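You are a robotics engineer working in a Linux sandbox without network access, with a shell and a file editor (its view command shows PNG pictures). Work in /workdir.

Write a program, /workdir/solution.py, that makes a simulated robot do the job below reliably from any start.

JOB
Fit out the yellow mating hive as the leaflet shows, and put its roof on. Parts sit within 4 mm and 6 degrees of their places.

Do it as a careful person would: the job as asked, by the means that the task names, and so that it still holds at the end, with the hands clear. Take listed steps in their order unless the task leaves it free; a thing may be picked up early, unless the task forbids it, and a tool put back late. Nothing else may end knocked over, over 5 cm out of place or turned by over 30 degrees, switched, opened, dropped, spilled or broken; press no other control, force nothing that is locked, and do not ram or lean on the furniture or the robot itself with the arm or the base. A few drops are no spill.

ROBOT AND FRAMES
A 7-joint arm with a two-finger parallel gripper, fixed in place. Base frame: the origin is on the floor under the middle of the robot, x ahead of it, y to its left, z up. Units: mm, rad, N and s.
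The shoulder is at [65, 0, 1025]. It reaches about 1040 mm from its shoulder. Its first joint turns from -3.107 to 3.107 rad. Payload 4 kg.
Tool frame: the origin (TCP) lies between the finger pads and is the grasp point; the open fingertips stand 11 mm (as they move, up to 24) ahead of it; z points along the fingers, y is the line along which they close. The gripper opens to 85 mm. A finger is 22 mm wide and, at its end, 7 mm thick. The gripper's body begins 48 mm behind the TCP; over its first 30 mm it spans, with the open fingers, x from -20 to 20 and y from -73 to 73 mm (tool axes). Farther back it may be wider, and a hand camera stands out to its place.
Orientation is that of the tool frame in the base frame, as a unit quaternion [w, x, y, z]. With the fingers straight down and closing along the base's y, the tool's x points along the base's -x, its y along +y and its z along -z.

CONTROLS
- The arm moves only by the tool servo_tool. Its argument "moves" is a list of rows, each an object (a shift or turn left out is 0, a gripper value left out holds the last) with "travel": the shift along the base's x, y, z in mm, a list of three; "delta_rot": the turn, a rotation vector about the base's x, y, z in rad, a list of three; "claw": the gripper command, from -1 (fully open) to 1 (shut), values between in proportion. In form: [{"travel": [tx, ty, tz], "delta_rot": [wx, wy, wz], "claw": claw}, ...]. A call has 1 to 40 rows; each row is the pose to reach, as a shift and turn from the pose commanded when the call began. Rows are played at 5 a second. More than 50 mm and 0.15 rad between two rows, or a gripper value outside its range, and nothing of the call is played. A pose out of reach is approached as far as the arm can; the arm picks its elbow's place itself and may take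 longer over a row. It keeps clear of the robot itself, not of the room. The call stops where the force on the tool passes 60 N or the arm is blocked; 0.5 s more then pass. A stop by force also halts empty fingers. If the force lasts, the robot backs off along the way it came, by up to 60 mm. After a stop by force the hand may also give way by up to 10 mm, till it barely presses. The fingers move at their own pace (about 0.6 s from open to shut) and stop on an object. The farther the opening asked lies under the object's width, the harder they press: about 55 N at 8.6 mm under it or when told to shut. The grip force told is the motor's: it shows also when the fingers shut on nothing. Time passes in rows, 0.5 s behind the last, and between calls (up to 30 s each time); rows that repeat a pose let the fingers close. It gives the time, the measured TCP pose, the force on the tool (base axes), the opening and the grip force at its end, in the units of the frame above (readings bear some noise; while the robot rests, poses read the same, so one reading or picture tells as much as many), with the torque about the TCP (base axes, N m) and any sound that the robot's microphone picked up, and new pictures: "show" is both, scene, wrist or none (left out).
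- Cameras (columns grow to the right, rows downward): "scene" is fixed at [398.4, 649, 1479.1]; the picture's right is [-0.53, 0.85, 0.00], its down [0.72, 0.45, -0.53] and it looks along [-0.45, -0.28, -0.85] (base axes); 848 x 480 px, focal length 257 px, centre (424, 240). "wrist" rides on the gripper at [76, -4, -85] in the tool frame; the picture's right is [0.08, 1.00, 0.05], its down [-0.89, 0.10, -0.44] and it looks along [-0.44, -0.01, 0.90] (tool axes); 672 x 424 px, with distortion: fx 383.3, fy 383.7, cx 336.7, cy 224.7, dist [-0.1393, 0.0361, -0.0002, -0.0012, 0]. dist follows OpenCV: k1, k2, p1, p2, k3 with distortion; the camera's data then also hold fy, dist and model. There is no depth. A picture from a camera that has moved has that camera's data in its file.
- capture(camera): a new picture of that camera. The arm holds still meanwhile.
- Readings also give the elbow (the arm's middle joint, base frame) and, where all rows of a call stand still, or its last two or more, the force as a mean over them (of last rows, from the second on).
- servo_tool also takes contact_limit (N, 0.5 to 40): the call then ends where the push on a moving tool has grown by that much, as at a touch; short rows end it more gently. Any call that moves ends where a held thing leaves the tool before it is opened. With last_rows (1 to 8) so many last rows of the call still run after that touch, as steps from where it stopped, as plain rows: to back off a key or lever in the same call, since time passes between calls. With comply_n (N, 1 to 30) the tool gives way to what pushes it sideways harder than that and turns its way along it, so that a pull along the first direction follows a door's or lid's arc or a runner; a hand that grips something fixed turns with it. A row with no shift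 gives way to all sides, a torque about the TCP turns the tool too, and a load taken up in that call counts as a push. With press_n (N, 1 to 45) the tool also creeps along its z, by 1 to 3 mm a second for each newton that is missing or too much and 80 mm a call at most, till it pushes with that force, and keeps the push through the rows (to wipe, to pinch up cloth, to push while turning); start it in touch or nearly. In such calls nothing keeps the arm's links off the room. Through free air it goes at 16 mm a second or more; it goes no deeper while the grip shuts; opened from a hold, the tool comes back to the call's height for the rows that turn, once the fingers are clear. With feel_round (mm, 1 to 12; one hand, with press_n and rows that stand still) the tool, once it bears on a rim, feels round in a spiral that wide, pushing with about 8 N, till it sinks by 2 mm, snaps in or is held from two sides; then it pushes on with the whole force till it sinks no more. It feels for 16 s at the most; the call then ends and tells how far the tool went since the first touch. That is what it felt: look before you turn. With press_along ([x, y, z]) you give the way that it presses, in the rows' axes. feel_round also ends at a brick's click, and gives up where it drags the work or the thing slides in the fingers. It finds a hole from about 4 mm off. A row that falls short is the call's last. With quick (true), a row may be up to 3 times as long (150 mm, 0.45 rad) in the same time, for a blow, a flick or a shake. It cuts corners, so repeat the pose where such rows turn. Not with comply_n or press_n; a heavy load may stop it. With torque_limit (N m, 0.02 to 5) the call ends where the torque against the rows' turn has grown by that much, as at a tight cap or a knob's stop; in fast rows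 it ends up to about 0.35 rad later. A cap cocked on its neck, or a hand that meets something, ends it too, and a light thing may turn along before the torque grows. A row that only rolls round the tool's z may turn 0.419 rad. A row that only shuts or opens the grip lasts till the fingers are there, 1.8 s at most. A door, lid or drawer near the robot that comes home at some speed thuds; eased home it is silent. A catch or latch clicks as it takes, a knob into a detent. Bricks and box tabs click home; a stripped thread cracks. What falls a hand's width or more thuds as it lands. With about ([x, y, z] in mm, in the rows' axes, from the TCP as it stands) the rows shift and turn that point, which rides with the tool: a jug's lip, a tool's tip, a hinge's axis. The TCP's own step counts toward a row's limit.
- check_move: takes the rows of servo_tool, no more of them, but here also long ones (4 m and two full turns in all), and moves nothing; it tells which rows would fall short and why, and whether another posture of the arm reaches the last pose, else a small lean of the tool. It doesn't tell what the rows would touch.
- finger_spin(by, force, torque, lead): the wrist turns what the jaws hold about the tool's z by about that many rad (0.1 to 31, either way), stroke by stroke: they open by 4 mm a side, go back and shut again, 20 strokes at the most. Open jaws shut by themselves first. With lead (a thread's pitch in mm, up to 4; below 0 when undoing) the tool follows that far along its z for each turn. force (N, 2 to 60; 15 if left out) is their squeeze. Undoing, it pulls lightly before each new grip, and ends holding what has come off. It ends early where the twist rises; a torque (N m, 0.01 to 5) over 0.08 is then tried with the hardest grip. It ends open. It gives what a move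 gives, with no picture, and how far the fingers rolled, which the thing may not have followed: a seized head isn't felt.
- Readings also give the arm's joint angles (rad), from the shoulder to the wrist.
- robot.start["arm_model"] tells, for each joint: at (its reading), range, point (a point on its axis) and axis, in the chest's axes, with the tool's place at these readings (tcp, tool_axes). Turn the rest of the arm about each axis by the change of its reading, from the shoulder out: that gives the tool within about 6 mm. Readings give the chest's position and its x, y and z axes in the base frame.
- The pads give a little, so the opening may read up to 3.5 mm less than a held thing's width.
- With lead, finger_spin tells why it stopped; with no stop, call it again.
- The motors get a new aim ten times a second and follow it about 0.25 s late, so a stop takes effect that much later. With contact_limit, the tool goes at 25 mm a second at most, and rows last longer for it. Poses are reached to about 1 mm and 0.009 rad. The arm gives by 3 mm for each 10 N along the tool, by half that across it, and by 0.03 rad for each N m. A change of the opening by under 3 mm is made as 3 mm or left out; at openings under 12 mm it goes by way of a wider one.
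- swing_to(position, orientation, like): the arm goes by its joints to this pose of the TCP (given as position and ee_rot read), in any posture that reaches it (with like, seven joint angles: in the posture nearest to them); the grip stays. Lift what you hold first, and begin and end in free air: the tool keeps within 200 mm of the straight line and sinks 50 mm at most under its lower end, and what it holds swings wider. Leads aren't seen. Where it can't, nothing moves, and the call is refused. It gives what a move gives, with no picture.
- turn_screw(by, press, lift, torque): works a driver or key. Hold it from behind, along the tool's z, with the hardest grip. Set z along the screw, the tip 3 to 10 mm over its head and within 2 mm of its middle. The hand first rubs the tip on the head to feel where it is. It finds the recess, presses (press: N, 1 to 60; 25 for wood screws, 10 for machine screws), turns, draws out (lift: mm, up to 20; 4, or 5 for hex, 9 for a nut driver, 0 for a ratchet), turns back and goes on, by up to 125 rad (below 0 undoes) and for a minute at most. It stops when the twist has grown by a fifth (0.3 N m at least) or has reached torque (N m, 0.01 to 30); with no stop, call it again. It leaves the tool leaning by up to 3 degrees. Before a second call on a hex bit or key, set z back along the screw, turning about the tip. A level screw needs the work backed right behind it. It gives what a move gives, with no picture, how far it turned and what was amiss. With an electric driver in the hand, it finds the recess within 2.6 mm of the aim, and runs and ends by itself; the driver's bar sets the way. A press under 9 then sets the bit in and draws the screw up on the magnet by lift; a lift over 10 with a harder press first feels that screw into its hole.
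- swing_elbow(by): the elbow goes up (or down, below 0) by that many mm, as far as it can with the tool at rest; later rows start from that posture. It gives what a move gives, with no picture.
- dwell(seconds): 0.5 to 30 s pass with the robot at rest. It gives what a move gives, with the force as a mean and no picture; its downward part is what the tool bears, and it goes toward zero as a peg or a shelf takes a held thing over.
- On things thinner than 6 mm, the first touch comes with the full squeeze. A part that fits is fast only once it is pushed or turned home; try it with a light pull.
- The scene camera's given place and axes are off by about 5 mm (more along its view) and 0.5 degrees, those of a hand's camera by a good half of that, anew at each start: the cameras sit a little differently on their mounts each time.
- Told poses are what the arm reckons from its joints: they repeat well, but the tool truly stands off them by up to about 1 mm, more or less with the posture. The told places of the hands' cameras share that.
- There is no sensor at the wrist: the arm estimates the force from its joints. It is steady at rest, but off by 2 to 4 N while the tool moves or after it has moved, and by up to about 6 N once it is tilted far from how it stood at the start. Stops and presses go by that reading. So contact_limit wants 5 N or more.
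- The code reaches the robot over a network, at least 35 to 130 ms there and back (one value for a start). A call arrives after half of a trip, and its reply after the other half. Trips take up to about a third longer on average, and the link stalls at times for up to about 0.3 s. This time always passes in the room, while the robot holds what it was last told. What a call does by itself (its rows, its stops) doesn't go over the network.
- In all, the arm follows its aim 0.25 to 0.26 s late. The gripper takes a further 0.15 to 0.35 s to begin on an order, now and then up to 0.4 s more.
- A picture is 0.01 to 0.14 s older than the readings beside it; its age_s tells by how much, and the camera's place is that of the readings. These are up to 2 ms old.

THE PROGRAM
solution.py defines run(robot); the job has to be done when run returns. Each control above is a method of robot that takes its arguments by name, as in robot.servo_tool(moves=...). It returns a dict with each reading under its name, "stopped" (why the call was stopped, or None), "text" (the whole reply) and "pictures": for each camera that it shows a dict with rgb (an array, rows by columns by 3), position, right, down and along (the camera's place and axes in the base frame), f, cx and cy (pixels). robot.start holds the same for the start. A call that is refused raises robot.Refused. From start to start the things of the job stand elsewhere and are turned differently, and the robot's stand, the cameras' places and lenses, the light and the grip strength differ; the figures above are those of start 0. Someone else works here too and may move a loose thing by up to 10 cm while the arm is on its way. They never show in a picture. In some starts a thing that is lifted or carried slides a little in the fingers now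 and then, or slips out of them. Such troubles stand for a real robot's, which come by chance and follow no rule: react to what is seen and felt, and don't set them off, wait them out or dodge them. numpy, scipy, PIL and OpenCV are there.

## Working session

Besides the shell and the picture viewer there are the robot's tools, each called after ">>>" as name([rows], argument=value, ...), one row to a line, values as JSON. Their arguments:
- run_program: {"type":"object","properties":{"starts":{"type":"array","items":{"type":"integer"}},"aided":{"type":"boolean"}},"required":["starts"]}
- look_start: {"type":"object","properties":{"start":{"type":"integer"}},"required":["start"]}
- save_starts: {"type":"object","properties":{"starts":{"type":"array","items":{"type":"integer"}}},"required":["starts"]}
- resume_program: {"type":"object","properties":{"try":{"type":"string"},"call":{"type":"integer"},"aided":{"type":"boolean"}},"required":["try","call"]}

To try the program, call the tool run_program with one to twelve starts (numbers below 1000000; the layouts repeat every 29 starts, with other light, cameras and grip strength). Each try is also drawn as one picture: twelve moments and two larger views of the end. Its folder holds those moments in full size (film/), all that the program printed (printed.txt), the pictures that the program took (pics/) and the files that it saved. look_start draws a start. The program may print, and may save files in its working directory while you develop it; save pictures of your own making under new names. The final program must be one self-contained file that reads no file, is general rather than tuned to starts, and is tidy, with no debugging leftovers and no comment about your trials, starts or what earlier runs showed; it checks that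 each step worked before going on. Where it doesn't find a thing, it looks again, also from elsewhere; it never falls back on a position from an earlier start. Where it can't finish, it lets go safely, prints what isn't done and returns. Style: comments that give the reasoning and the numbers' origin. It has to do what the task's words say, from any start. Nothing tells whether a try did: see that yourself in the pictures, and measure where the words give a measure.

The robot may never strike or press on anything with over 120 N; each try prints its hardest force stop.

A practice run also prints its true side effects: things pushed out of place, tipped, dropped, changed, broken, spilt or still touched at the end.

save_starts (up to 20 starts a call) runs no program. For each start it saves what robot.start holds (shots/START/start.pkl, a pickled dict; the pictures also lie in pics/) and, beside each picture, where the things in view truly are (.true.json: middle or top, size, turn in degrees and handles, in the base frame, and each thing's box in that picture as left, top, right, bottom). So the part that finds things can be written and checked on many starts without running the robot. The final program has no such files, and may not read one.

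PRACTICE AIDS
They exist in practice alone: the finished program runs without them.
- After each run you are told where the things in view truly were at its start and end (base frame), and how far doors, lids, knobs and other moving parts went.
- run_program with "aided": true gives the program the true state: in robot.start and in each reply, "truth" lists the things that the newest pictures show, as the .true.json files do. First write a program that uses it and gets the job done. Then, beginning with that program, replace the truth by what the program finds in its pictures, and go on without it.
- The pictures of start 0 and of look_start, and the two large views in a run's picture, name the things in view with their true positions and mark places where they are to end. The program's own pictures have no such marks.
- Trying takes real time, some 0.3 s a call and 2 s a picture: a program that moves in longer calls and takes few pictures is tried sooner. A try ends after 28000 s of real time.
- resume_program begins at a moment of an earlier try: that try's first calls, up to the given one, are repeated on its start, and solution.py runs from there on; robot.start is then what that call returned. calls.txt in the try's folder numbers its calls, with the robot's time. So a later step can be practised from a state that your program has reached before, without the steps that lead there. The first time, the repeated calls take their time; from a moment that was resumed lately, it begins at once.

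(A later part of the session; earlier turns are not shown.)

```bash
cd /workdir && cat src/d_scene.py src/e_arm.py
```

```text
# --------------------------------------------------------------------------- finding things

CELL, PLAN = 3.0, 1020      # a plan view's cell, and its half width: a little over the arm's reach
SURE = 0.33                 # the least support at which a fit is believed
FAINT = 0.2                 # the same where something else vouches for it, such as the colour


def on_table(shift, yaw):
    """The spread of a thing that stands on a level surface."""
    return shift, shift, 1, 0.003, 0.003, yaw


def enlarged(image, factor):
    return cv2.resize(np.float32(image), None, fx=factor, fy=factor)


def from_above(view, height, fineness=1):
    """A view's picture cast on a level plane, and a weight that favours steep sight."""
    ticks = np.arange(-PLAN, PLAN, 8 * CELL) + 3.5 * CELL
    points = np.dstack(np.meshgrid(ticks, ticks, height))
    seen = view.sees(points.reshape(-1, 3), view.hand).reshape(points.shape[:2])
    weight = enlarged(seen, 8) ** 4 * enlarged(unit(points - view.T[:3, 3])[..., 2] ** 6, 8)
    return logarithm(view.light(enlarged(view.project(points), 8 * fineness))), weight


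def table_height(views):
    """The height at which neighbouring views agree best on the texture."""
    def agreement(height):
        layers = [from_above(view, height) for view in views]
        signs = [np.sign(cv2.GaussianBlur(c[..., 1], (0, 0), 1.2) - cv2.GaussianBlur(c[..., 1], (0, 0), 4))
                 * (weight > 0.01) for c, weight in layers]
        products = np.multiply(signs[1:], signs[:-1])
        return products.sum() / (abs(products).sum() + 1)

    rough = max(np.arange(600, 900, 15), key=agreement)       # any bench that one stands at
    return float(max(rough + np.arange(-9, 10, 3), key=agreement))


def rectangles(views, size, height, tint, solid):
    """Places and yaws of level rectangles of a size at a height, the likeliest first. They are
    rated by the edges along their four sides, and by standing out in the tint (weights of red,
    green and blue). A solid one also has the tint rising inward across each side."""
    tinted = edges = total = 0
    for view in views:
        colours, weight = from_above(view, height, 2)
        gx, gy = cv2.Sobel(colours, -1, 1, 0) / 8, cv2.Sobel(colours, -1, 0, 1) / 8
        xx, yy, xy = (cv2.transform(g, np.ones((1, 3))) for g in (gx * gx, gy * gy, gx * gy))
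        # With doubled angles, edges add up whichever of their sides is the brighter.
        doubled = np.dstack([xx - yy, 2 * xy]) / (xx + yy + 0.12 ** 2)[..., None]
        edges += enlarged(doubled, 0.5) * weight[..., None]
        tinted += enlarged(colours, 0.5) @ np.float32(tint) * weight
        total += weight
    tinted = (tinted - total * tinted.sum() / total.sum()) / (total + 1e-4)
    layers = cv2.GaussianBlur(np.float32(np.dstack([edges / (total[..., None] + 0.003), tinted])), (0, 0), 1.3)
    a, b = (int(round(side / 2 / CELL)) for side in size)
    best, yaws = np.zeros((2, *total.shape), np.float32)
    for yaw in np.radians(np.arange(0, 180, 5, np.float32)):
        spin = cv2.getRotationMatrix2D((PLAN / CELL, PLAN / CELL), float(np.degrees(yaw)), 1)
        cos, sin, shade = cv2.split(cv2.warpAffine(layers, spin, best.shape))
        across = cos * np.cos(2 * yaw) + sin * np.sin(2 * yaw)
        score = 0
        for axis, half, side in ((1, a, (1, 2 * b + 1)), (0, b, (2 * a + 1, 1))):
            edge = cv2.blur(across if axis else -across, side)
            rise = cv2.blur(cv2.Sobel(shade, -1, axis, 1 - axis), side) * (0.5 if solid else 0)
            score += sum(np.roll(np.sqrt(np.maximum(edge + s * rise, 0)), s * half, axis) for s in SIDES)
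        contrast = cv2.blur(shade, (2 * a + 1, 2 * b + 1)) - cv2.blur(shade, (2 * a + 25, 2 * b + 25))
        score = cv2.warpAffine(score ** 2 * np.sqrt(0.003 + np.maximum(contrast, 0)), spin, best.shape,
                               flags=cv2.WARP_INVERSE_MAP | cv2.INTER_LINEAR)
        yaws[score > best], best = yaw, np.maximum(best, score)
    while best.max() > 0:
        cell = cv2.minMaxLoc(best)[3]
        yield np.array(cell) * CELL - PLAN, yaws[cell[::-1]]
        cv2.circle(best, cell, 6 + min(a, b) // 2, 0, -1)


def laid(kind, rotation):
    """The pose of a model that is turned so and rests at height 0, its middle over the origin."""
    corners = apply(turn(rotation), MODELS[kind].corners)
    return moved(turn(rotation), -(corners.min(0) + corners.max(0) * (1, 1, 0)) / (2, 2, 1))


# How a thing may rest: its pose under the middle of the rectangle that it shows from above, that
# rectangle's size and height, the thing's tint, and whether the rectangle is solid.
GREY, WOOD, RED, GREEN = (-0.6, 0, 1), (0.5, 0.5, 0), (1, -1, 0), (-1, 1.5, -0.5)
RESTS = {
    'roof': [(pose(), (244, 159), 35, (-1, 0.5, 0.5), True)],
    'crown board': [(pose(), (213, 128), 5, WOOD, True)],
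    'hive': [(pose(), (214, 129), 113, (0, 0, 0), False)],     # some benches are as yellow
    'frame': [(pose((0, 0, 21)), (22, 129), 109, WOOD, True)],
    'stand': [(pose(), (170, 139), 8, GREY, False), (pose(), (170, 127), 101, GREY, False)],
    'feeder': [(pose(), (56, 108), 70, GREY, False)],
    'excluder': [(pose((0, 0, SLOT_FLOOR)), (14, 112), 85, GREEN, True)],
    'block': [(pose(), (80, 210), 6, GREY, True)],
    'slide': [(laid('slide', 1.32 * X), (44, 82), 10, RED, True),      # on its knob
              (laid('slide', -np.pi / 2 * X), (44, 82), 10, RED, True)],
}
# Spreads of a part that rests where it is thought to, and of one that may be caught on something.
CLOSELY, ROUGHLY = np.array([(1.7, 1.7, 1.2, 0.025, 0.025, 0.02), (5, 5, 5, 0.09, 0.09, 0.06)])
ONE_WAY_ROUND = ('hive', 'block', 'slide')
STANDING = ('hive', 'roof', 'crown board', 'feeder', 'stand', 'block')


class Scene:
    """What is known of the bench and the things on it."""

    def __init__(self):
        self.things = []
        self.table = 800      # a cautious guess, until it is measured
        self.bench = self.places = None      # the bench as a box, and where things stood on it at first
        self.size = 0.96
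        self.mount_error = pose()      # from the hand camera's told pose to its true one
        self.random = np.random.default_rng(0)

    def all(self, kind):
        return [thing for thing in self.things if thing.kind == kind]

    @property
    def loose(self):
        return [thing for thing in self.things if thing.kind in MODELS and not thing.holder]

    def make(self, kind, T, found=True):
        return Thing(kind, MODELS[kind].scaled(self.size), T, found)

    def within(self, thing, place, yaw=0):
        """A pose given in the measures of a thing's model."""
        return thing.T @ standing(self.size * np.array(place), yaw)

    def guesses(self, kind, views):
        """Poses at which a thing may be: where it was, by what it holds, and by its looks."""
        for thing in self.things:
            if thing.kind == kind and not thing.found:
                yield thing.T
            for y in {('stand', 'frame'): [0], ('block', 'excluder'): span(42.5)}.get((kind, thing.kind), ()):
                place = self.within(thing, (0, y, 0))[:2, 3]
                yield standing((*place, self.table), yaw_of(thing.T) + (y > 0) * np.pi)
        for rest, size, height, tint, solid in RESTS[kind]:
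            found = rectangles(views, self.size * np.array(size), self.table + self.size * height, tint, solid)
            for place, yaw in itertools.islice(found, 6):
                for flip in (0, np.pi)[:1 + (kind in ONE_WAY_ROUND)]:
                    yield standing((*place, self.table), yaw + flip) @ pose(self.size * rest[:3, 3], rest[:3, :3])

    def sighting(self, thing, T, views, spread):
        """Fits a twin of a thing from a pose. Gives by how much its support passes what chance may
        give somewhere on the bench, and the twin."""
        others = [other for other in self.things if other.found and other.kind in MODELS and thing not in (other, other.holder)]
        twin = thing.at(T)
        if any(twin.gap(other) < -14 for other in others):
            return -1, twin
        rating = fit(twin, views, spread)
        if thing.kind not in STANDING or twin.T[2, 2] < 0.999:
            rating = fit(twin, views, 2 * CLOSELY)
        # A pose that is mostly hidden may owe its support to the edges of what hides it.
        points = apply(twin.T, twin.shape.points + twin.shape.out)
        shown, whole = (sum(view.sees(points, view.hand + [twin] + hiding).sum() for view in views) for hiding in (others, []))
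        if shown < 0.3 * whole or any(twin.gap(other) < -7 for other in others):
            return -1, twin
        return rating - (FAINT if thing.kind in HUES else 0.48) - 0.1 * (thing.kind == 'slide'), twin

    def confirm(self, views):
        """Follows loose things that have been nudged, and marks those that are gone from their places."""
        for thing in self.loose:
            if thing.found and sum(line.weight.sum() for line in outlines(views, thing)) > 20:
                margin, twin = self.sighting(thing, thing.T, views, on_table(7, 0.06))
                thing.found = margin > -0.1
                if thing.found:
                    self.shift(thing, twin.T)

    def find(self, kind, views):
        """Looks all over the bench for the things of a kind that are missing. One that shows nowhere
        keeps its pose."""
        missing = [thing for thing in self.all(kind) if not thing.found]
        spread = on_table(25, 0.3) if kind in ('excluder', 'block') else on_table(14, 0.15)
        rated = [self.sighting(missing[0], T, views, spread) for T in self.guesses(kind, views)] if missing else []
        for margin, twin in sorted(rated, key=lambda pair: -pair[0]):
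            if missing and margin > 0 and all(twin.gap(thing) > 0 for thing in self.all(kind) if thing.found):
                nearest = min(missing, key=lambda thing: np.linalg.norm(thing.middle - twin.middle))
                self.shift(nearest, twin.T)
                missing.remove(nearest)

    def update(self, views):
        self.confirm(views)
        for kind in RESTS:
            self.find(kind, views)

    def hunt(self, thing, views, hints):
        """Looks for a thing in any pose near the place where it is thought to be, and at the poses
        in hints. Gives how well the best pose accounts for the pictures, and that pose."""
        known = [other for other in self.things if other.found and other is not thing]
        around = np.append(thing.middle[:2], self.table)
        clues = [Clues(view, known, around) for view in views]
        best, edge_points = (0, thing.T), np.flatnonzero(thing.shape.convex)
        for T in [*hints, *likely_poses(thing.shape, clues, around, self.random)]:
            twin = thing.at(T)
            rating = [fit(twin, views, spread) for spread in (2 * ROUGHLY, ROUGHLY, CLOSELY)][-1]
            worth = rating * np.mean([clue.rate(thing.shape, edge_points, twin.T[None], 2.5) for clue in clues])
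            possible = twin.heights.min() > self.table - 4 and all(
                twin.gap(other) > -6 for other in known if other.kind in MODELS)
            if possible and rating > 0.45 and worth > max(best[0], 0.015):
                best = worth, twin.T
        return best

    def begin(self, views):
        """Starts afresh from the roof, whose plain outline gives a first measure of everything."""
        def assume(table, size, mount_error, T):
            self.table, self.size, self.mount_error = table, size, mount_error
            self.things[:] = [self.make('roof', T)]
            for view in views:
                view.T = view.told @ mount_error
            return self.things[0]

        trials, first = [], (table_height(views), 0.96, pose())
        assume(*first, pose())
        for T in list(self.guesses('roof', views)):
            roof = assume(*first, T)
            fit(roof, views, on_table(14, 0.15))
            self.calibrate(views, (8, 8, 6, 4, 3))
            rating = support(outlines(views, roof)) * (abs(self.size - 0.96) < 0.12)
            trials.append((rating, self.table, self.size, self.mount_error, roof.T))
        assume(*max(trials, key=lambda trial: trial[0])[1:])

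    def refit(self, thing, views, least=SURE):
        """Brings the pose of a thing up to date. Tells whether enough of it was in view for that."""
        before = thing.T
        if thing.kind in STANDING and abs(before[2, 3] - self.table) < 4 and before[2, 2] > 0.999:
            T = standing((*before[:2, 3], self.table), yaw_of(before))
            trials = [(T, [on_table(4, 0.03)], 0), (T, [on_table(15, 0.1), on_table(3, 0.02)], 0.1)]
        else:
            trials = [(before, [CLOSELY], 0), (before, [on_table(6, 0.06), CLOSELY], 0.05),
                      (before, [ROUGHLY], 0.09), (moved(before, 6 * Z), [2 * ROUGHLY, CLOSELY], 0.13)]
        best_fit(thing, views, trials, pose(thing.middle))
        # Each view counts by itself, as the thing may have been moved between them.
        ratings = [shows(line.view, thing) for line in outlines(views, thing) if line.weight.sum() > 20]
        T, thing.T = thing.T, before
        if ratings:
            thing.found = min(ratings) > (FAINT if thing.kind in HUES else least)
            if not thing.found:
                raise Trouble(f'the {thing.kind} does not show where it was expected')
            self.shift(thing, T)
        return bool(ratings)

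    def shift(self, thing, T):
        """Gives a thing the pose at which it has been found, along with the parts that were set in it."""
        for part in self.things:
            if part.holder is thing:
                part.T = T @ inverse(thing.T) @ part.T
        thing.T, thing.found = T, True

    def find_leaflet(self, views):
        """The leaflet matters as an obstacle: a white board, 410 to 450 mm wide, that roughly faces
        the robot and leans back at 54 degrees. It is sought as the pose at which the pictures are
        bluer just inside its lower and side edges than just outside."""
        slope = np.array([0, 0.59, 0.81])
        pairs = self.size * np.array([[(x * X + 12 * slope, x * X - 14 * Y) for x in np.linspace(-185, 185, 7)]]
                         + [[(s * 203 * X + up * slope, s * 245 * X + up * slope) for up in range(20, 160, 20)]
                            for s in SIDES])
        random = np.random.default_rng(0)
        trials = random.uniform((550, 0, -0.5), (950, 1.5, 0.5), (30000, 3))
        for width in (25, 15, 8, 4):
            far, bearing, askew = trials.T[..., None]
            places, facings = far * np.exp(1j * bearing), np.exp(1j * (bearing + askew))
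            flat = places + facings * (pairs.reshape(-1, 3) @ (-1j, 1, 0))
            points = np.dstack([flat.real, flat.imag, 0 * far + self.table + pairs[..., 2].ravel()])
            contrast = count = 0
            for view in views:
                blue = logarithm(view.light(view.project(points))[..., 2]).reshape(-1, *pairs.shape[:3])
                seen = view.sees(points.reshape(-1, 3), []).reshape(blue.shape).all(3)
                contrast += (np.clip(blue @ (1, -1), -0.4, 0.4) * seen).sum(2)
                count += seen.sum(2)
            best = trials[np.argsort(-(contrast / (count + 4)).min(1))[:60]]
            trials = np.repeat(best, 40, 0) + width * random.normal(size=(2400, 3)) / (1, 700, 200)
        far, bearing, askew = np.median(best[:20], 0)
        steps = Shape([(span(245), (0.72 * z - 10, 215), (z, z + 29)) for z in range(0, 290, 29)])
        self.things.append(Thing('leaflet', steps, standing(far * level(bearing) + self.table * Z, bearing + askew - np.pi / 2)))

    def find_bench(self, views):
        """Finds the bench's front edge and its ends, as the lines beyond the things along most of
        which the colour changes."""
        self.places = places = np.array([thing.middle for thing in self.loose if thing.found])
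        layers = [from_above(view, self.table) for view in views]
        colours = sum(c * w[..., None] for c, w in layers) / sum(w[..., None] + 1e-9 for _, w in layers)

        def edge(angle):
            outward, along = level(angle), level(angle + np.pi / 2)
            offsets = max(places @ outward) + np.arange(0, 350, CELL)
            stretch = np.sort(np.vstack([places, self.all('leaflet')[0].middle]) @ along)
            points = offsets[:, None, None] * outward + np.linspace(stretch[0] * along, stretch[-1] * along, 40)
            strips = cv2.remap(colours, np.float32((points[..., :2] + PLAN) / CELL), None, cv2.INTER_LINEAR)
            change = np.linalg.norm(np.median(strips[2:] - strips[:-2], axis=1), axis=1)
            first = np.argmax(change >= min(change.max(), 0.3))      # other furniture may lie beyond
            return change[first:first + 3].max(), offsets[first + 1 + change[first:first + 3].argmax()]

        angle = max(np.arange(0.75 * np.pi, 1.5 * np.pi, 0.003), key=edge)
        left, front, right = (edge(angle + quarter * np.pi / 2)[1] for quarter in (-1, 0, 1))
        box = (front - PLAN, front + 4), (-left, right), (-self.table, 0)      # the edge is known to 4 mm
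        self.bench = Thing('bench', Shape([box]), standing(self.table * Z, angle))

    def align(self, view):
        """Shifts a view onto the things as they are known, for as long as the mount is not."""
        lines = [line for thing in self.things if thing.kind in STANDING for line in outlines([view], thing)]
        if lines:
            frame = pose(np.vstack([line.project().points for line in lines]).mean(0))
            step = search(lines, frame, np.array([14, 14, 14, 0.015, 0.015, 0.02]))
            view.T = nudged(view.T, frame, -step)

    def calibrate(self, views, reaches):
        """Adjusts together the camera's mount, the bench's height, the kit's size and the places
        of the things that stand on the bench. Each view may be off a little by itself, too."""
        things = list({thing: 0 for view in views for thing in view.things if thing.kind in STANDING})
        first = 8 + 6 * len(views)
        spread = np.array([3] * 3 + [0.006] * 3 + [15, 0.04] + ([0.3] * 3 + [0.0007] * 3) * len(views)
                          + [10, 10, 0.1] * len(things))
        for thing in things:
            thing.T = standing((*thing.T[:2, 3], self.table), yaw_of(thing.T))
        for reach in reaches:
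            gone = np.zeros(len(spread))
            gone[:6] = np.hstack(difference(pose(), self.mount_error))
            blocks, matches = [], []
            for v, view in enumerate(views):
                own = slice(8 + 6 * v, 14 + 6 * v)
                gone[own] = np.hstack(difference(pose(), inverse(view.told @ self.mount_error) @ view.T))
                for t, thing in enumerate(things):
                    for line in outlines([view], thing) if thing in view.things else ():
                        matches.append(line.match(reach))
                        A = np.zeros((len(line.weight), len(spread)))
                        A[:, :6] = A[:, own] = -line.leverage(view.T)
                        A[:, 6] = line.gain[:, 2]
                        A[:, 7] = (line.gain * (line.points - thing.T[:3, 3])).sum(1) / self.size
                        A[:, first + 3 * t:first + 3 * t + 3] = line.leverage(thing.T)[:, (0, 1, 5)]
                        blocks.append(A)
            if not matches:
                return
            weight, offset = np.hstack(matches)
            step = robust_step(np.vstack(blocks), offset, weight, gone, spread, reach)
            self.mount_error = nudged(self.mount_error, self.mount_error, step[:6])
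            self.table, self.size = self.table + step[6], self.size + step[7]
            for view, own in zip(views, step[8:first].reshape(-1, 6)):
                view.T = nudged(view.T, view.T, step[:6] + own)
            for thing, (x, y, yaw) in zip(things, step[first:].reshape(-1, 3)):
                thing.T = thing.T @ standing((x, y, 0), yaw)
            for thing in {*things, *self.things}:
                thing.T = moved(thing.T, step[6] * Z)
                if thing.kind in MODELS:
                    thing.shape = MODELS[thing.kind].scaled(self.size)


# -------------------------------------------------------------------------------------- arm

class Trouble(Exception):
    """A step did not work; the message tells what was seen or felt."""


DOWNWARD = pose(axes=np.diag([1.0, -1, -1]))     # fingers down, the camera on the side of +x
MAST = np.array([-115, 174])      # the robot's own mast, from the shoulder
MAST_ROOM = 85                    # the radii of the mast and of a link, and a little air
ROBOT = Shape([(span(70), span(70), (-285, 70)), (span(35, MAST[0]), span(35, MAST[1]), (-285, 900)),
               ((-150, 105), (-135, 213), (-1025, -285))])      # the arm's foot, the mast, the pedestal


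def bent(roll, bend):
    """The rotation of a pair of joints: about the link, then across it."""
    c, s, C, S = np.cos(roll), np.sin(roll), np.cos(bend), np.sin(bend)
    return np.array([[c * C, -s, c * S], [s * C, c, s * S], [-S, 0, C]])


def pointing(direction, near):
    """Roll and bend that point a link, with the roll within a quarter turn of near."""
    roll, bend = np.arctan2(direction[1], direction[0]), np.arctan2(np.hypot(*direction[:2]), direction[2])
    return (roll, bend) if abs(wrap(roll - near)) < np.pi / 2 else (wrap(roll + np.pi), -bend)


def mast_room(elbows, wrist):
    """The air between the links and the mast, whose head is 50 mm wider, for each of the elbows."""
    along = np.linspace(0, 1, 12)[:, None, None]
    links = np.vstack([along * elbows, elbows + along * (wrist - elbows)])
    return (np.linalg.norm(links[..., :2] - MAST, axis=2) - np.clip(links[..., 2] - 330, 0, 50)).min(0) - MAST_ROOM


class Arm:
    """Moves the tool, and tells which poses are in reach with the elbow up."""

    def __init__(self, robot):
        self.robot = robot
        self.read(robot.start)
        self.aim = self.T
        model = robot.start['arm_model']
        chest = pose(robot.start['chest position'], np.array(robot.start['chest axes']).T)
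        joints = apply(chest, model['point'])
        self.shoulder = np.append(joints[0][:2], joints[1][2])
        self.upper = np.linalg.norm(joints[3] - joints[1])
        self.lower = np.linalg.norm(joints[5] - joints[3])
        self.hand = np.linalg.norm(apply(chest, model['tcp']) - joints[5])
        self.limits = np.array(model['range'])[:, 1]
        self.stretch = self.upper + self.lower - 8     # leaves the elbow bent by 0.3 rad

    def read(self, reply):
        self.reply = reply
        self.T = pose(reply['position'], Rotation.from_quat(np.roll(reply['ee_rot'], -1)).as_matrix())
        self.opening = reply['grip_width']
        self.angles = np.array(reply['joint angles'])

    def bearing(self, place):
        return np.arctan2(place[1] - self.shoulder[1], place[0] - self.shoulder[0])

    def wrist(self, T):
        return T[:3, 3] - self.hand * T[:3, 2] - self.shoulder

    def elbow(self, T):
        """The elbow, from the shoulder, as high as the mast allows; and the room left there."""
        wrist = self.wrist(T)
        far, ahead = min(np.linalg.norm(wrist), self.stretch), unit(wrist)
        part = (far ** 2 + self.upper ** 2 - self.lower ** 2) / (2 * far)
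        right = unit(np.cross(ahead, Z)) * np.sqrt(max(self.upper ** 2 - part ** 2, 1))
        swivel = np.arange(0, 0.95, 0.1)[:, None]
        elbows = part * ahead + np.cos(swivel) * np.cross(right, ahead) + np.sin(swivel) * right
        room = mast_room(elbows, wrist)
        best = np.minimum(room, 25).argmax()
        return elbows[best], room[best]

    def joints(self, T):
        wrist, elbow = self.wrist(T), self.elbow(T)[0]
        first = pointing(elbow, np.arctan2(wrist[1], wrist[0]))
        forearm = unit(wrist - elbow) @ bent(*first)
        second = np.arctan2(forearm[1], forearm[0]), np.arccos(forearm[2])
        R = bent(*first) @ bent(*second)
        third = pointing(T[:3, 2] @ R, 0)
        x = -T[:3, 0] @ R @ bent(*third)
        return np.array([*first, *second, *third, np.arctan2(x[1], x[0])]) * (1, 1, -1, 1, -1, 1, -1)

    def tool(self, q):
        upper = bent(q[0], q[1])
        lower = upper @ bent(-q[2], q[3])
        R = lower @ bent(-q[4], q[5]) @ bent(np.pi - q[6], 0)
        return pose(self.shoulder + self.upper * upper[:, 2] + self.lower * lower[:, 2] + self.hand * R[:, 2], R)

    def slack(self, T):
        """How far a pose is from the arm's nearest limit, in mm (0.01 rad count as 1 mm); below
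        0 it is out of reach. A straight wrist counts as a limit, as the joints flip there."""
        wrist = self.wrist(T)
        reach = min(self.stretch - np.linalg.norm(wrist), np.linalg.norm(wrist[:2]) - 170)
        if reach < 0:
            return reach
        q = self.joints(T)
        joints = (self.limits - abs(q) - (0.2, 0.2, 0.2, 0.08, 0.2, 0.05, 0.2)).min()
        return min(reach, 2 * self.elbow(T)[1], 100 * joints, 100 * (abs(q[5]) - 0.2))

    def drawn_in(self, T):
        """The pose, shifted level toward the shoulder or away from it as far as the arm's reach asks for."""
        for _ in range(30):
            wrist, spare = self.wrist(T), self.limits - self.joints(T)
            if np.linalg.norm(wrist) < self.stretch and min(spare[3], spare[5]) > 0.05:
                break
            T = moved(T, (-10 if spare[3] > 0.05 else 10) * unit(wrist * [1, 1, 0]))
        return T

    def swing(self, angles):
        """Goes to a posture with all joints turning evenly. Left to itself the arm lets its elbow
        drift sideways until it meets the mast; this way the posture is known at all times. Short
        stretches keep the tool as near the straight line as swing_to demands."""
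        if mast_room(self.upper * bent(*self.angles[:2])[:, 2], self.wrist(self.T)) < 5:
            self.line(turn(-0.13 * Z, self.shoulder) @ self.aim)      # close to the mast swing_to balks
        count = int(abs(angles - self.angles).max() / 1.3) + 1
        for q in np.linspace(self.angles, angles, count + 1)[1:]:
            T = self.tool(q)
            quaternion = np.roll(Rotation.from_matrix(T[:3, :3]).as_quat(), 1)
            with contextlib.suppress(self.robot.Refused):
                self.read(self.robot.swing_to(position=T[:3, 3].tolist(), orientation=quaternion.tolist(),
                                              like=q.tolist()))
                if self.arrived(T):
                    continue
            for between in np.linspace(self.angles, q, 5)[1:]:
                self.move(self.tool(between))

    def arrived(self, T):
        """Rows count from the last aim; after a stop or a shortfall, from where the tool got to."""
        shift, rotation = difference(self.T, T)
        done = not self.reply['stopped'] and np.linalg.norm(shift) < 6 and np.linalg.norm(rotation) < 0.05
        self.aim = T if done and 'out of reach' not in self.reply['text'] else self.T
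        if 'left the tool' in self.reply['text']:
            raise Trouble('the part has slipped out of the fingers')
        return done

    def line(self, T, pace=20, **options):
        """Goes straight to a pose, by at most pace mm a row. Tells whether it got there."""
        start = self.aim
        shift, rotation = difference(start, T)
        count = int(max(np.linalg.norm(shift) / pace, np.linalg.norm(rotation) / 0.1)) + 1
        for shares in np.array_split(np.arange(1, count + 1) / count, (count + 39) // 40):
            poses = [moved(start, share * shift, share * rotation) for share in shares]
            rows = [{'travel': travel.tolist(), 'delta_rot': turning.tolist()}
                    for travel, turning in (difference(self.aim, T) for T in poses)]
            self.read(self.robot.servo_tool(moves=rows, **options))
            if not self.arrived(poses[-1]):
                if "on the row's line" in self.reply['text']:
                    share = difference(start, self.T)[0] @ shift / max(shift @ shift, 1)
                    self.aim = moved(start, share * shift, share * rotation)
                return False
        return True

    def move(self, T, pace=20, **options):
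        if not self.line(T, pace, **options):
            raise Trouble(self.reply['stopped'] or 'the arm fell short of its aim')

    def grip(self, opening):
        self.read(self.robot.servo_tool(moves=[{'claw': float(np.clip(1 - 2 * opening / WIDEST, -1, 1))}]))
        self.arrived(self.aim)
```

```bash
cd /workdir && cat src/f_plan.py
```

```text
# --------------------------------------------------------------------------------- planning

BACK_OFF = 45       # the fingers come in and draw back along their axis by this much
HOVER = 25          # the air under a part where its free travel begins and ends

# Where a part is taken from above: the closing axis, the width and top of what is gripped, how
# far down the fingers may reach, and the places along it.
HANDLES = {'excluder': (X, 3, 97, 26, (0, -15, 15, -30, 30)), 'feeder': (Y, 12, 92, 22, (0,)),
           'frame': (X, 22, 88, 11, (0, -15, 15, -30, 30)), 'crown board': (Y, 18, 19, 12.3, (0, -20, 20)),
           'roof': (Y, 22, 53, 16, (0, -20, 20))}

# A grip: the tool's pose in the part's frame, the width held, what speaks against it, and whether
# the pads lie flat on the part. One that is not firm only serves to lay the part down elsewhere.
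Grip = namedtuple('Grip', 'T width cost firm')
# Where a part goes: the thing that takes it (or none) and its pose in that thing's frame (or the
# base's); the length of the way in; the height under which it is past every edge that could catch
# it; its play along its x and y; the height from which it has to sink in by itself; and the shift
# that frees it before it can be lifted.
Seat = namedtuple('Seat', 'holder T depth home play drop aside', defaults=(0, 6, (0, 0), 0, 0 * Z))
# How a part can be laid down other than upright. The excluder would be too flat to take up again.
TOPPLED = {'frame': np.pi / 2 * np.array([Y, -Y]), 'feeder': np.pi / 2 * np.array([X, -X, Y, -Y])}


def grips_of(kind, size):
    def both_ways(axis, width, tip, lean, cost, skew=(0, 0, 0)):
        ahead = turn(lean * axis)[:3, :3] @ -Z
        place = tip - tip_ahead(size * width) * ahead
        return [Grip(turn(skew, tip) @ pose(place, np.column_stack([np.cross(s * axis, ahead), s * axis, ahead])),
                     size * width, cost + 100 * np.linalg.norm(skew), not any(skew)) for s in SIDES]

    grips = []
    if kind == 'slide':
        # By the knob, with the pads 1.5 mm off the plate: only this grip clears the hive.
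        for lean in np.radians((-22, -15, -10, -5, 0, 10, 20, 30, 40, 50, 60, 75, 90, 110, 130)):
            off = 1.5 * size + 1.5 + PAD * abs(np.cos(lean)) + 19 * max(-lean, 0)
            grips += both_ways(X, 16, size * (75 - 7 * np.cos(lean)) * Z - off * Y, lean,
                               max(10 * (lean - 0.2), 60 * (0.2 - lean)))
        # By its edges from behind, when it lies on the knob; in a far or tight spot also askew.
        # Tilted sideways, the higher finger has to come first, or the plate tips away under it.
        for lean in -np.radians(np.arange(15, 130, 10)):
            ahead = turn(lean * X)[:3, :3] @ -Z
            for height in (70, 54, 38):
                grips += both_ways(X, 44, size * height * Z + (height / 10 + 1) * ahead, lean, (70 - height) / 2)
            for s in SIDES if lean < -1 else ():
                grips += both_ways(X, 51, size * (76 * Z + 9.7 * ahead) - 3 * s * X, lean, 20, 0.2 * s * Z)
                for height in (70, 60, 50):
                    grips += both_ways(X, 51, size * height * Z + 6 * ahead, lean, (70 - height) / 2, 0.25 * s * Y)
        return grips
    axis, width, top, depth, places = HANDLES[kind]
    for lean, place in itertools.product(np.radians(np.arange(-42, 43, 7)), places):
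        sunk = size * depth - PAD * abs(np.sin(lean))
        tip = (size * top - sunk) * Z + (place + np.tan(lean) * sunk / 2) * np.cross(Z, axis)
        grips += both_ways(axis, width, tip, lean, 60 * abs(lean) + abs(place))
    return grips


def seat_pose(seat):
    return seat.holder.T @ seat.T if seat.holder else seat.T


def misfit(part, seats):
    """How far a part is from the nearest of its seats, as a share of the 4 mm and 6 degrees that
    are allowed. The heights of all its corners count too, as they tell of an edge that is caught."""
    def share(seated):
        angle = np.linalg.norm(difference(seated.T, part.T)[1])
        return max(np.linalg.norm(part.middle - seated.middle) / 4, np.degrees(angle) / 6,
                   abs(part.heights - seated.heights).max() / 4.5)

    return min(share(part.at(seat_pose(seat))) for seat in seats)


class Planner:
    """Chooses grips, viewpoints and routes that are in reach and touch nothing."""

    def __init__(self, arm, scene, mount):
        self.arm, self.scene, self.mount = arm, scene, mount
        self.held = self.grip = None      # the part in the fingers, and how they hold it
        self.tallest = RIM                # the height that is kept clear of, whatever has been seen

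    def hand(self, T, opening, pads=True):
        return Thing('hand', hand_shape(round(opening, 1), tuple(self.mount[:3, 3]), pads), T)

    def room(self, body, part):
        """The least distance from a body to any thing other than the part."""
        return min(body.gap(thing) for thing in self.scene.things if thing is not part)

    def opening(self, part, T, width):
        """How wide the fingers can stand round a part, and the room that is left then."""
        for extra in (24, 16, 10, 6, 3.5):
            room = self.room(self.hand(T, width + extra), part)
            if room > extra / 4:
                break
        return width + extra, room + extra / 2

    def merit(self, part, seat, grip):
        """How well a grip suits a part in a seat and on its way out; -inf if not at all."""
        tool = pose(seat.drop * Z) @ seat_pose(seat) @ grip.T
        if tool[2, 2] > 0.1 or seat.holder and not grip.firm:
            return -np.inf
        poses = moved(tool, seat.aside + (seat.depth - seat.drop + HOVER) * Z), tool @ pose(-BACK_OFF * Z), tool
        slack, air = 40, self.hand(tool, grip.width).gap(self.scene.bench)
        for T in poses:
            if air < 1 or (slack := min(slack, self.arm.slack(T))) < 0:
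                return -np.inf
        body = min(self.room(self.hand(T, grip.width + 12, pads=False), part) for T in poses)
        # A skewed grip is the last resort, and may use up the margin that the hand's boxes have.
        if body < (1 if grip.firm else -5) or np.ptp([self.arm.joints(T) for T in poses], axis=0).max() > 1.4:
            return -np.inf
        fingers = min(self.opening(part, tool, grip.width)[1], air)
        if fingers < 1:
            return -np.inf
        # At the end of its reach the arm cannot lift straight up, so the part may brush past something.
        top = moved(tool, seat.aside + (self.ceiling(part) + 15 - part.at(tool @ inverse(grip.T)).heights.min()) * Z)
        drawn = self.arm.drawn_in(top)
        if drawn is not top and any(self.room(part.at(T @ inverse(grip.T)), part) < -2
                                    for T in np.linspace(poses[0], drawn, 6)):
            return -np.inf
        return 8 * np.sqrt(slack) + 3 * min(body, 12) + 4 * min(fingers, 10) - 30 * (1 + tool[2, 2]) - grip.cost

    def hindrance(self, part, aside=0 * Z):
        """How deep a part would cut into other things if it were shifted aside and then lifted."""
        way = np.vstack([np.linspace(0 * Z, aside, 12), aside + np.arange(4, 130, 4)[:, None] * Z])
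        near = [thing for thing in self.scene.things if thing is not part and thing.found and part.gap(thing) < 110]
        gaps = np.reshape([part.at(pose(shift) @ part.T).gap(thing) for shift in way for thing in near], (len(way), -1))
        return (np.minimum(gaps[0], 0) - gaps).max(initial=0)

    def present_seat(self, part):
        """Where a part is now. One that has fallen under something has to come out sideways. It
        is out when it has 12 mm of air to everything."""
        aside = 0 * Z
        if self.hindrance(part) > 3:
            aside = min([aside] + [length * unit(level(azimuth) + slope * Z) for length, azimuth, slope in
                                   itertools.product((12, 25, 50, 90), np.arange(12) * np.pi / 6, (0.05, 0.6, 2))],
                        key=lambda aside: self.hindrance(part, aside) + 0.02 * np.linalg.norm(aside))
        others = [thing for thing in self.scene.things if thing is not part and thing.found]
        for depth in range(0, 130, 5):
            raised = part.at(moved(part.T, aside + (depth + HOVER - 8) * Z))
            if all(raised.gap(other) > 12 for other in others):
                break
        return Seat(None, part.T, depth, 10, (1, 1), 0, aside)

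    def makeshift_grips(self, part):
        """Grips from all round on every bar and wall of a part, for when it has fallen. The fingers
        go as deep as adds to their hold and as the rest of the part lets them."""
        pad = np.array(list(itertools.product(np.arange(1 - PAD, PAD, 2), [0], np.arange(-1, -20, -2))))
        for (lo, hi), a in itertools.product(zip(part.shape.lo, part.shape.hi), range(3)):
            (axis, u, v), width = np.roll(np.eye(3), -a, axis=0), hi[a] - lo[a]
            length = (hi - lo) * np.eye(3)[np.argmax(hi - lo)]
            for lean, place, s in itertools.product(np.arange(24) * np.pi / 12, (-0.3, 0, 0.3), SIDES):
                ahead, centre = np.cos(lean) * u + np.sin(lean) * v + 1e-9, (lo + hi) / 2 + place * length
                entry = pose(centre + ahead * np.minimum((lo - centre) / ahead, (hi - centre) / ahead).max(),
                             np.column_stack([np.cross(s * axis, ahead), s * axis, ahead]))
                grip, held = None, 35      # in square mm: a corner of the pad will do for these light parts
                for depth in (-3, 0, 3, 6, 9, 14, 20) if 2.5 < width < WIDEST - 15 else ():
                    T, spots = entry @ pose((depth - tip_ahead(width)) * Z), apply(entry, pad + depth * Z)
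                    area = 4 * ((lo < spots) & (spots < hi)).all(1).sum()
                    if self.hand(T, width + 10).gap(part.at(pose())) < 0.3:
                        break
                    if area > 1.15 * held:
                        lever = np.linalg.norm(entry[:3, 3] - part.shape.middle)
                        grip, held = Grip(T, width, 30 + (300 + 3 * lever) / np.sqrt(area), True), area
                if grip:
                    yield grip

    def choose(self, part, stages, spare):
        """The grip and the seat for a part's next move. The first of the stages lists the seats
        in which it is to end. Where no one grip suits both ends of the way, it goes by a seat of
        the next stage, and so on, and is taken anew there. Grips in spare have failed before."""
        @functools.lru_cache(None)
        def carried(stage, g):
            """The best merit of the way on with a grip, and the seat to which it leads first."""
            merits = [self.merit(part, seat, grips[g]) for seat in stages[stage]]
            return max((merit + resting(stage, s) if stage and merit > -np.inf else merit, s)
                       for s, merit in enumerate(merits))

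        @functools.lru_cache(None)
        def resting(stage, s):
            onward = [carried(stage - 1, g)[0] for g in range(len(grips))]
            return max(merit + self.merit(part, stages[stage][s], grip) if merit > -np.inf else merit
                       for merit, grip in zip(onward, grips))

        here, stages, grips = self.present_seat(part), list(filter(None, stages)), []
        for more in grips_of(part.kind, self.scene.size), self.makeshift_grips(part):
            grips += more
            resting.cache_clear()
            taking = [self.merit(part, here, grip) - 25 * sum(np.allclose(grip.T, T) for T in spare) for grip in grips]
            for stage, seats in enumerate(stages):
                merit, g = max((merit + carried(stage, g)[0] if merit > -np.inf else merit, g)
                               for g, merit in enumerate(taking))
                if merit > -np.inf:
                    return grips[g], seats[carried(stage, g)[1]]
        raise Trouble(f'no grip on the {part.kind} is in reach')

    def bodies(self, T):
        """The hand at a pose, with what it holds."""
        hand = self.hand(T, round(self.arm.opening))
        return [hand, self.held.at(T @ inverse(self.grip.T))] if self.held else [hand]

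    def ceiling(self, part):
        """The top of the tallest loose thing other than the part. Above that height the way stays
        free even if someone moves a thing."""
        tops = [thing.heights.max() for thing in self.scene.things if thing.kind in MODELS and thing is not part]
        return max([self.scene.table + self.tallest] + tops)

    def headroom(self, T):
        return min(body.heights.min() for body in self.bodies(T)) - self.ceiling(self.held)

    def aloft(self, T):
        fixed = [thing for thing in self.scene.things if thing.kind not in MODELS]
        return self.headroom(T) > 8 and all(body.gap(thing) > 0 for body in self.bodies(T) for thing in fixed)

    def above(self, T, air=15):
        return self.arm.drawn_in(moved(T, max(air - self.headroom(T), 0) * Z))

    def route(self, goal):
        """Postures that lead to a pose aloft, if need be by a detour upward and inward."""
        arm = self.arm
        for rise, inward in ((0, 0), (40, 0), (80, 40), (130, 80), (190, 140)):
            detour = [self.above(moved(T, -inward * level(arm.bearing(T[:3, 3]))), 15 + rise) for T in (arm.T, goal)]
            stops = [arm.angles] + [arm.joints(T) for T in detour if rise and arm.slack(T) > -10] + [arm.joints(goal)]
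            if all(self.aloft(arm.tool(q)) for a, b in zip(stops, stops[1:]) for q in np.linspace(a, b, 20)[1:]):
                return stops[1:]
        raise Trouble('the arm has no free way there')

    def sighting(self, eye, direction, spin):
        """The tool's pose with the camera at eye. The direction shows a little above the
        picture's middle, clear of the fingers."""
        gaze = self.mount[:3, :3] @ unit(np.array([0, -0.13, 1]))
        T = turn(swing(-Z, direction)) @ turn(spin * Z) @ DOWNWARD @ turn(swing(gaze, Z))
        return moved(T, eye - T[:3, :3] @ self.mount[:3, 3])

    def viewpoint(self, thing, wanted):
        """A pose aloft that shows a thing, as nearly as may be from the wanted side."""
        others = [other for other in self.scene.things if other is not thing]
        points = apply(thing.T, thing.shape.points[::7] + thing.shape.out[::7])
        rated = []
        for pitch, azimuth in itertools.product((0.15, 0.45, 0.75), np.arange(12) * np.pi / 6):
            side = np.cos(pitch) * Z + np.sin(pitch) * level(azimuth)
            # The camera is 110 mm behind the fingertips, and these stay above everything.
            distance = max(150 + thing.shape.radius, (self.ceiling(None) + 150 - thing.middle[2]) / side[2])
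            eye = thing.middle + distance * side
            hidden = np.any([other.hides(eye, points) for other in others], axis=0).mean()
            for spin in np.arange(8) * np.pi / 4:
                T = self.sighting(eye, -side, spin)
                if self.arm.slack(T) > 0:
                    way = abs(self.arm.joints(T) - self.arm.angles).max()
                    rated.append((unit(wanted) @ side - 0.5 * hidden - 0.03 * way - 0.2 * T[2, 2], T))
        for _, T in sorted(rated, key=lambda pair: -pair[0]):
            if self.aloft(moved(T, -7 * Z)):
                return T
        raise Trouble(f'no viewpoint of the {thing.kind} is in reach')

    def lookouts(self, T, thing, view):
        """Poses on both sides of T from which a thing shows best past the part in the hand."""
        view, points = copy.copy(view), apply(thing.T, thing.shape.points[::5])

        def shown(T):
            view.T = T @ self.mount
            return view.sees(points, self.bodies(T)).mean()

        for s in SIDES:
            poses = [self.above(moved(T, (T[:3, :3] @ (x, s * y, 0)) * (1, 1, 0)), air)
                     for x, y, air in itertools.product((0, -70, 70), (140, 190, 240), (30, 90))]
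            poses = [T for T in poses if self.arm.slack(T) > -5 and self.aloft(T)]
            if poses:
                yield max(poses, key=shown)

    def clearings(self, part):
        """Seats on the bare bench for a part, in each way that it can rest there and be taken up again."""
        places = [(a + b) / 2 for a, b in itertools.combinations_with_replacement(self.scene.places, 2)]
        others = [thing for thing in self.scene.things if thing is not part]
        rests = [rest for rest, *_ in RESTS[part.kind]] + [turn(rotation) for rotation in TOPPLED.get(part.kind, ())]

        def laid_at(place, yaw=0, rest=rests[0]):
            twin = part.at(turn(yaw * Z) @ rest)
            return moved(twin.T, np.append((place - twin.middle)[:2], self.scene.table - twin.heights.min()))

        def freedom(place):
            far = np.linalg.norm((place - self.arm.shoulder)[:2])     # the hand can lean most at mid reach
            return min([90] + [part.at(laid_at(place)).gap(other) for other in others]) - 0.2 * abs(far - 620)

        chosen = []
        for place in sorted(places, key=freedom, reverse=True) if part.kind != 'excluder' else ():
            if len(chosen) < 5 and all(np.linalg.norm(place - other) > 90 for other in chosen):
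                chosen.append(place)
        poses = [laid_at(*way) for way in itertools.product(chosen, np.arange(12) * np.pi / 6, rests)]
        return [Seat(None, T) for T in poses if all(part.at(T).gap(other) > 15 for other in others)]
```

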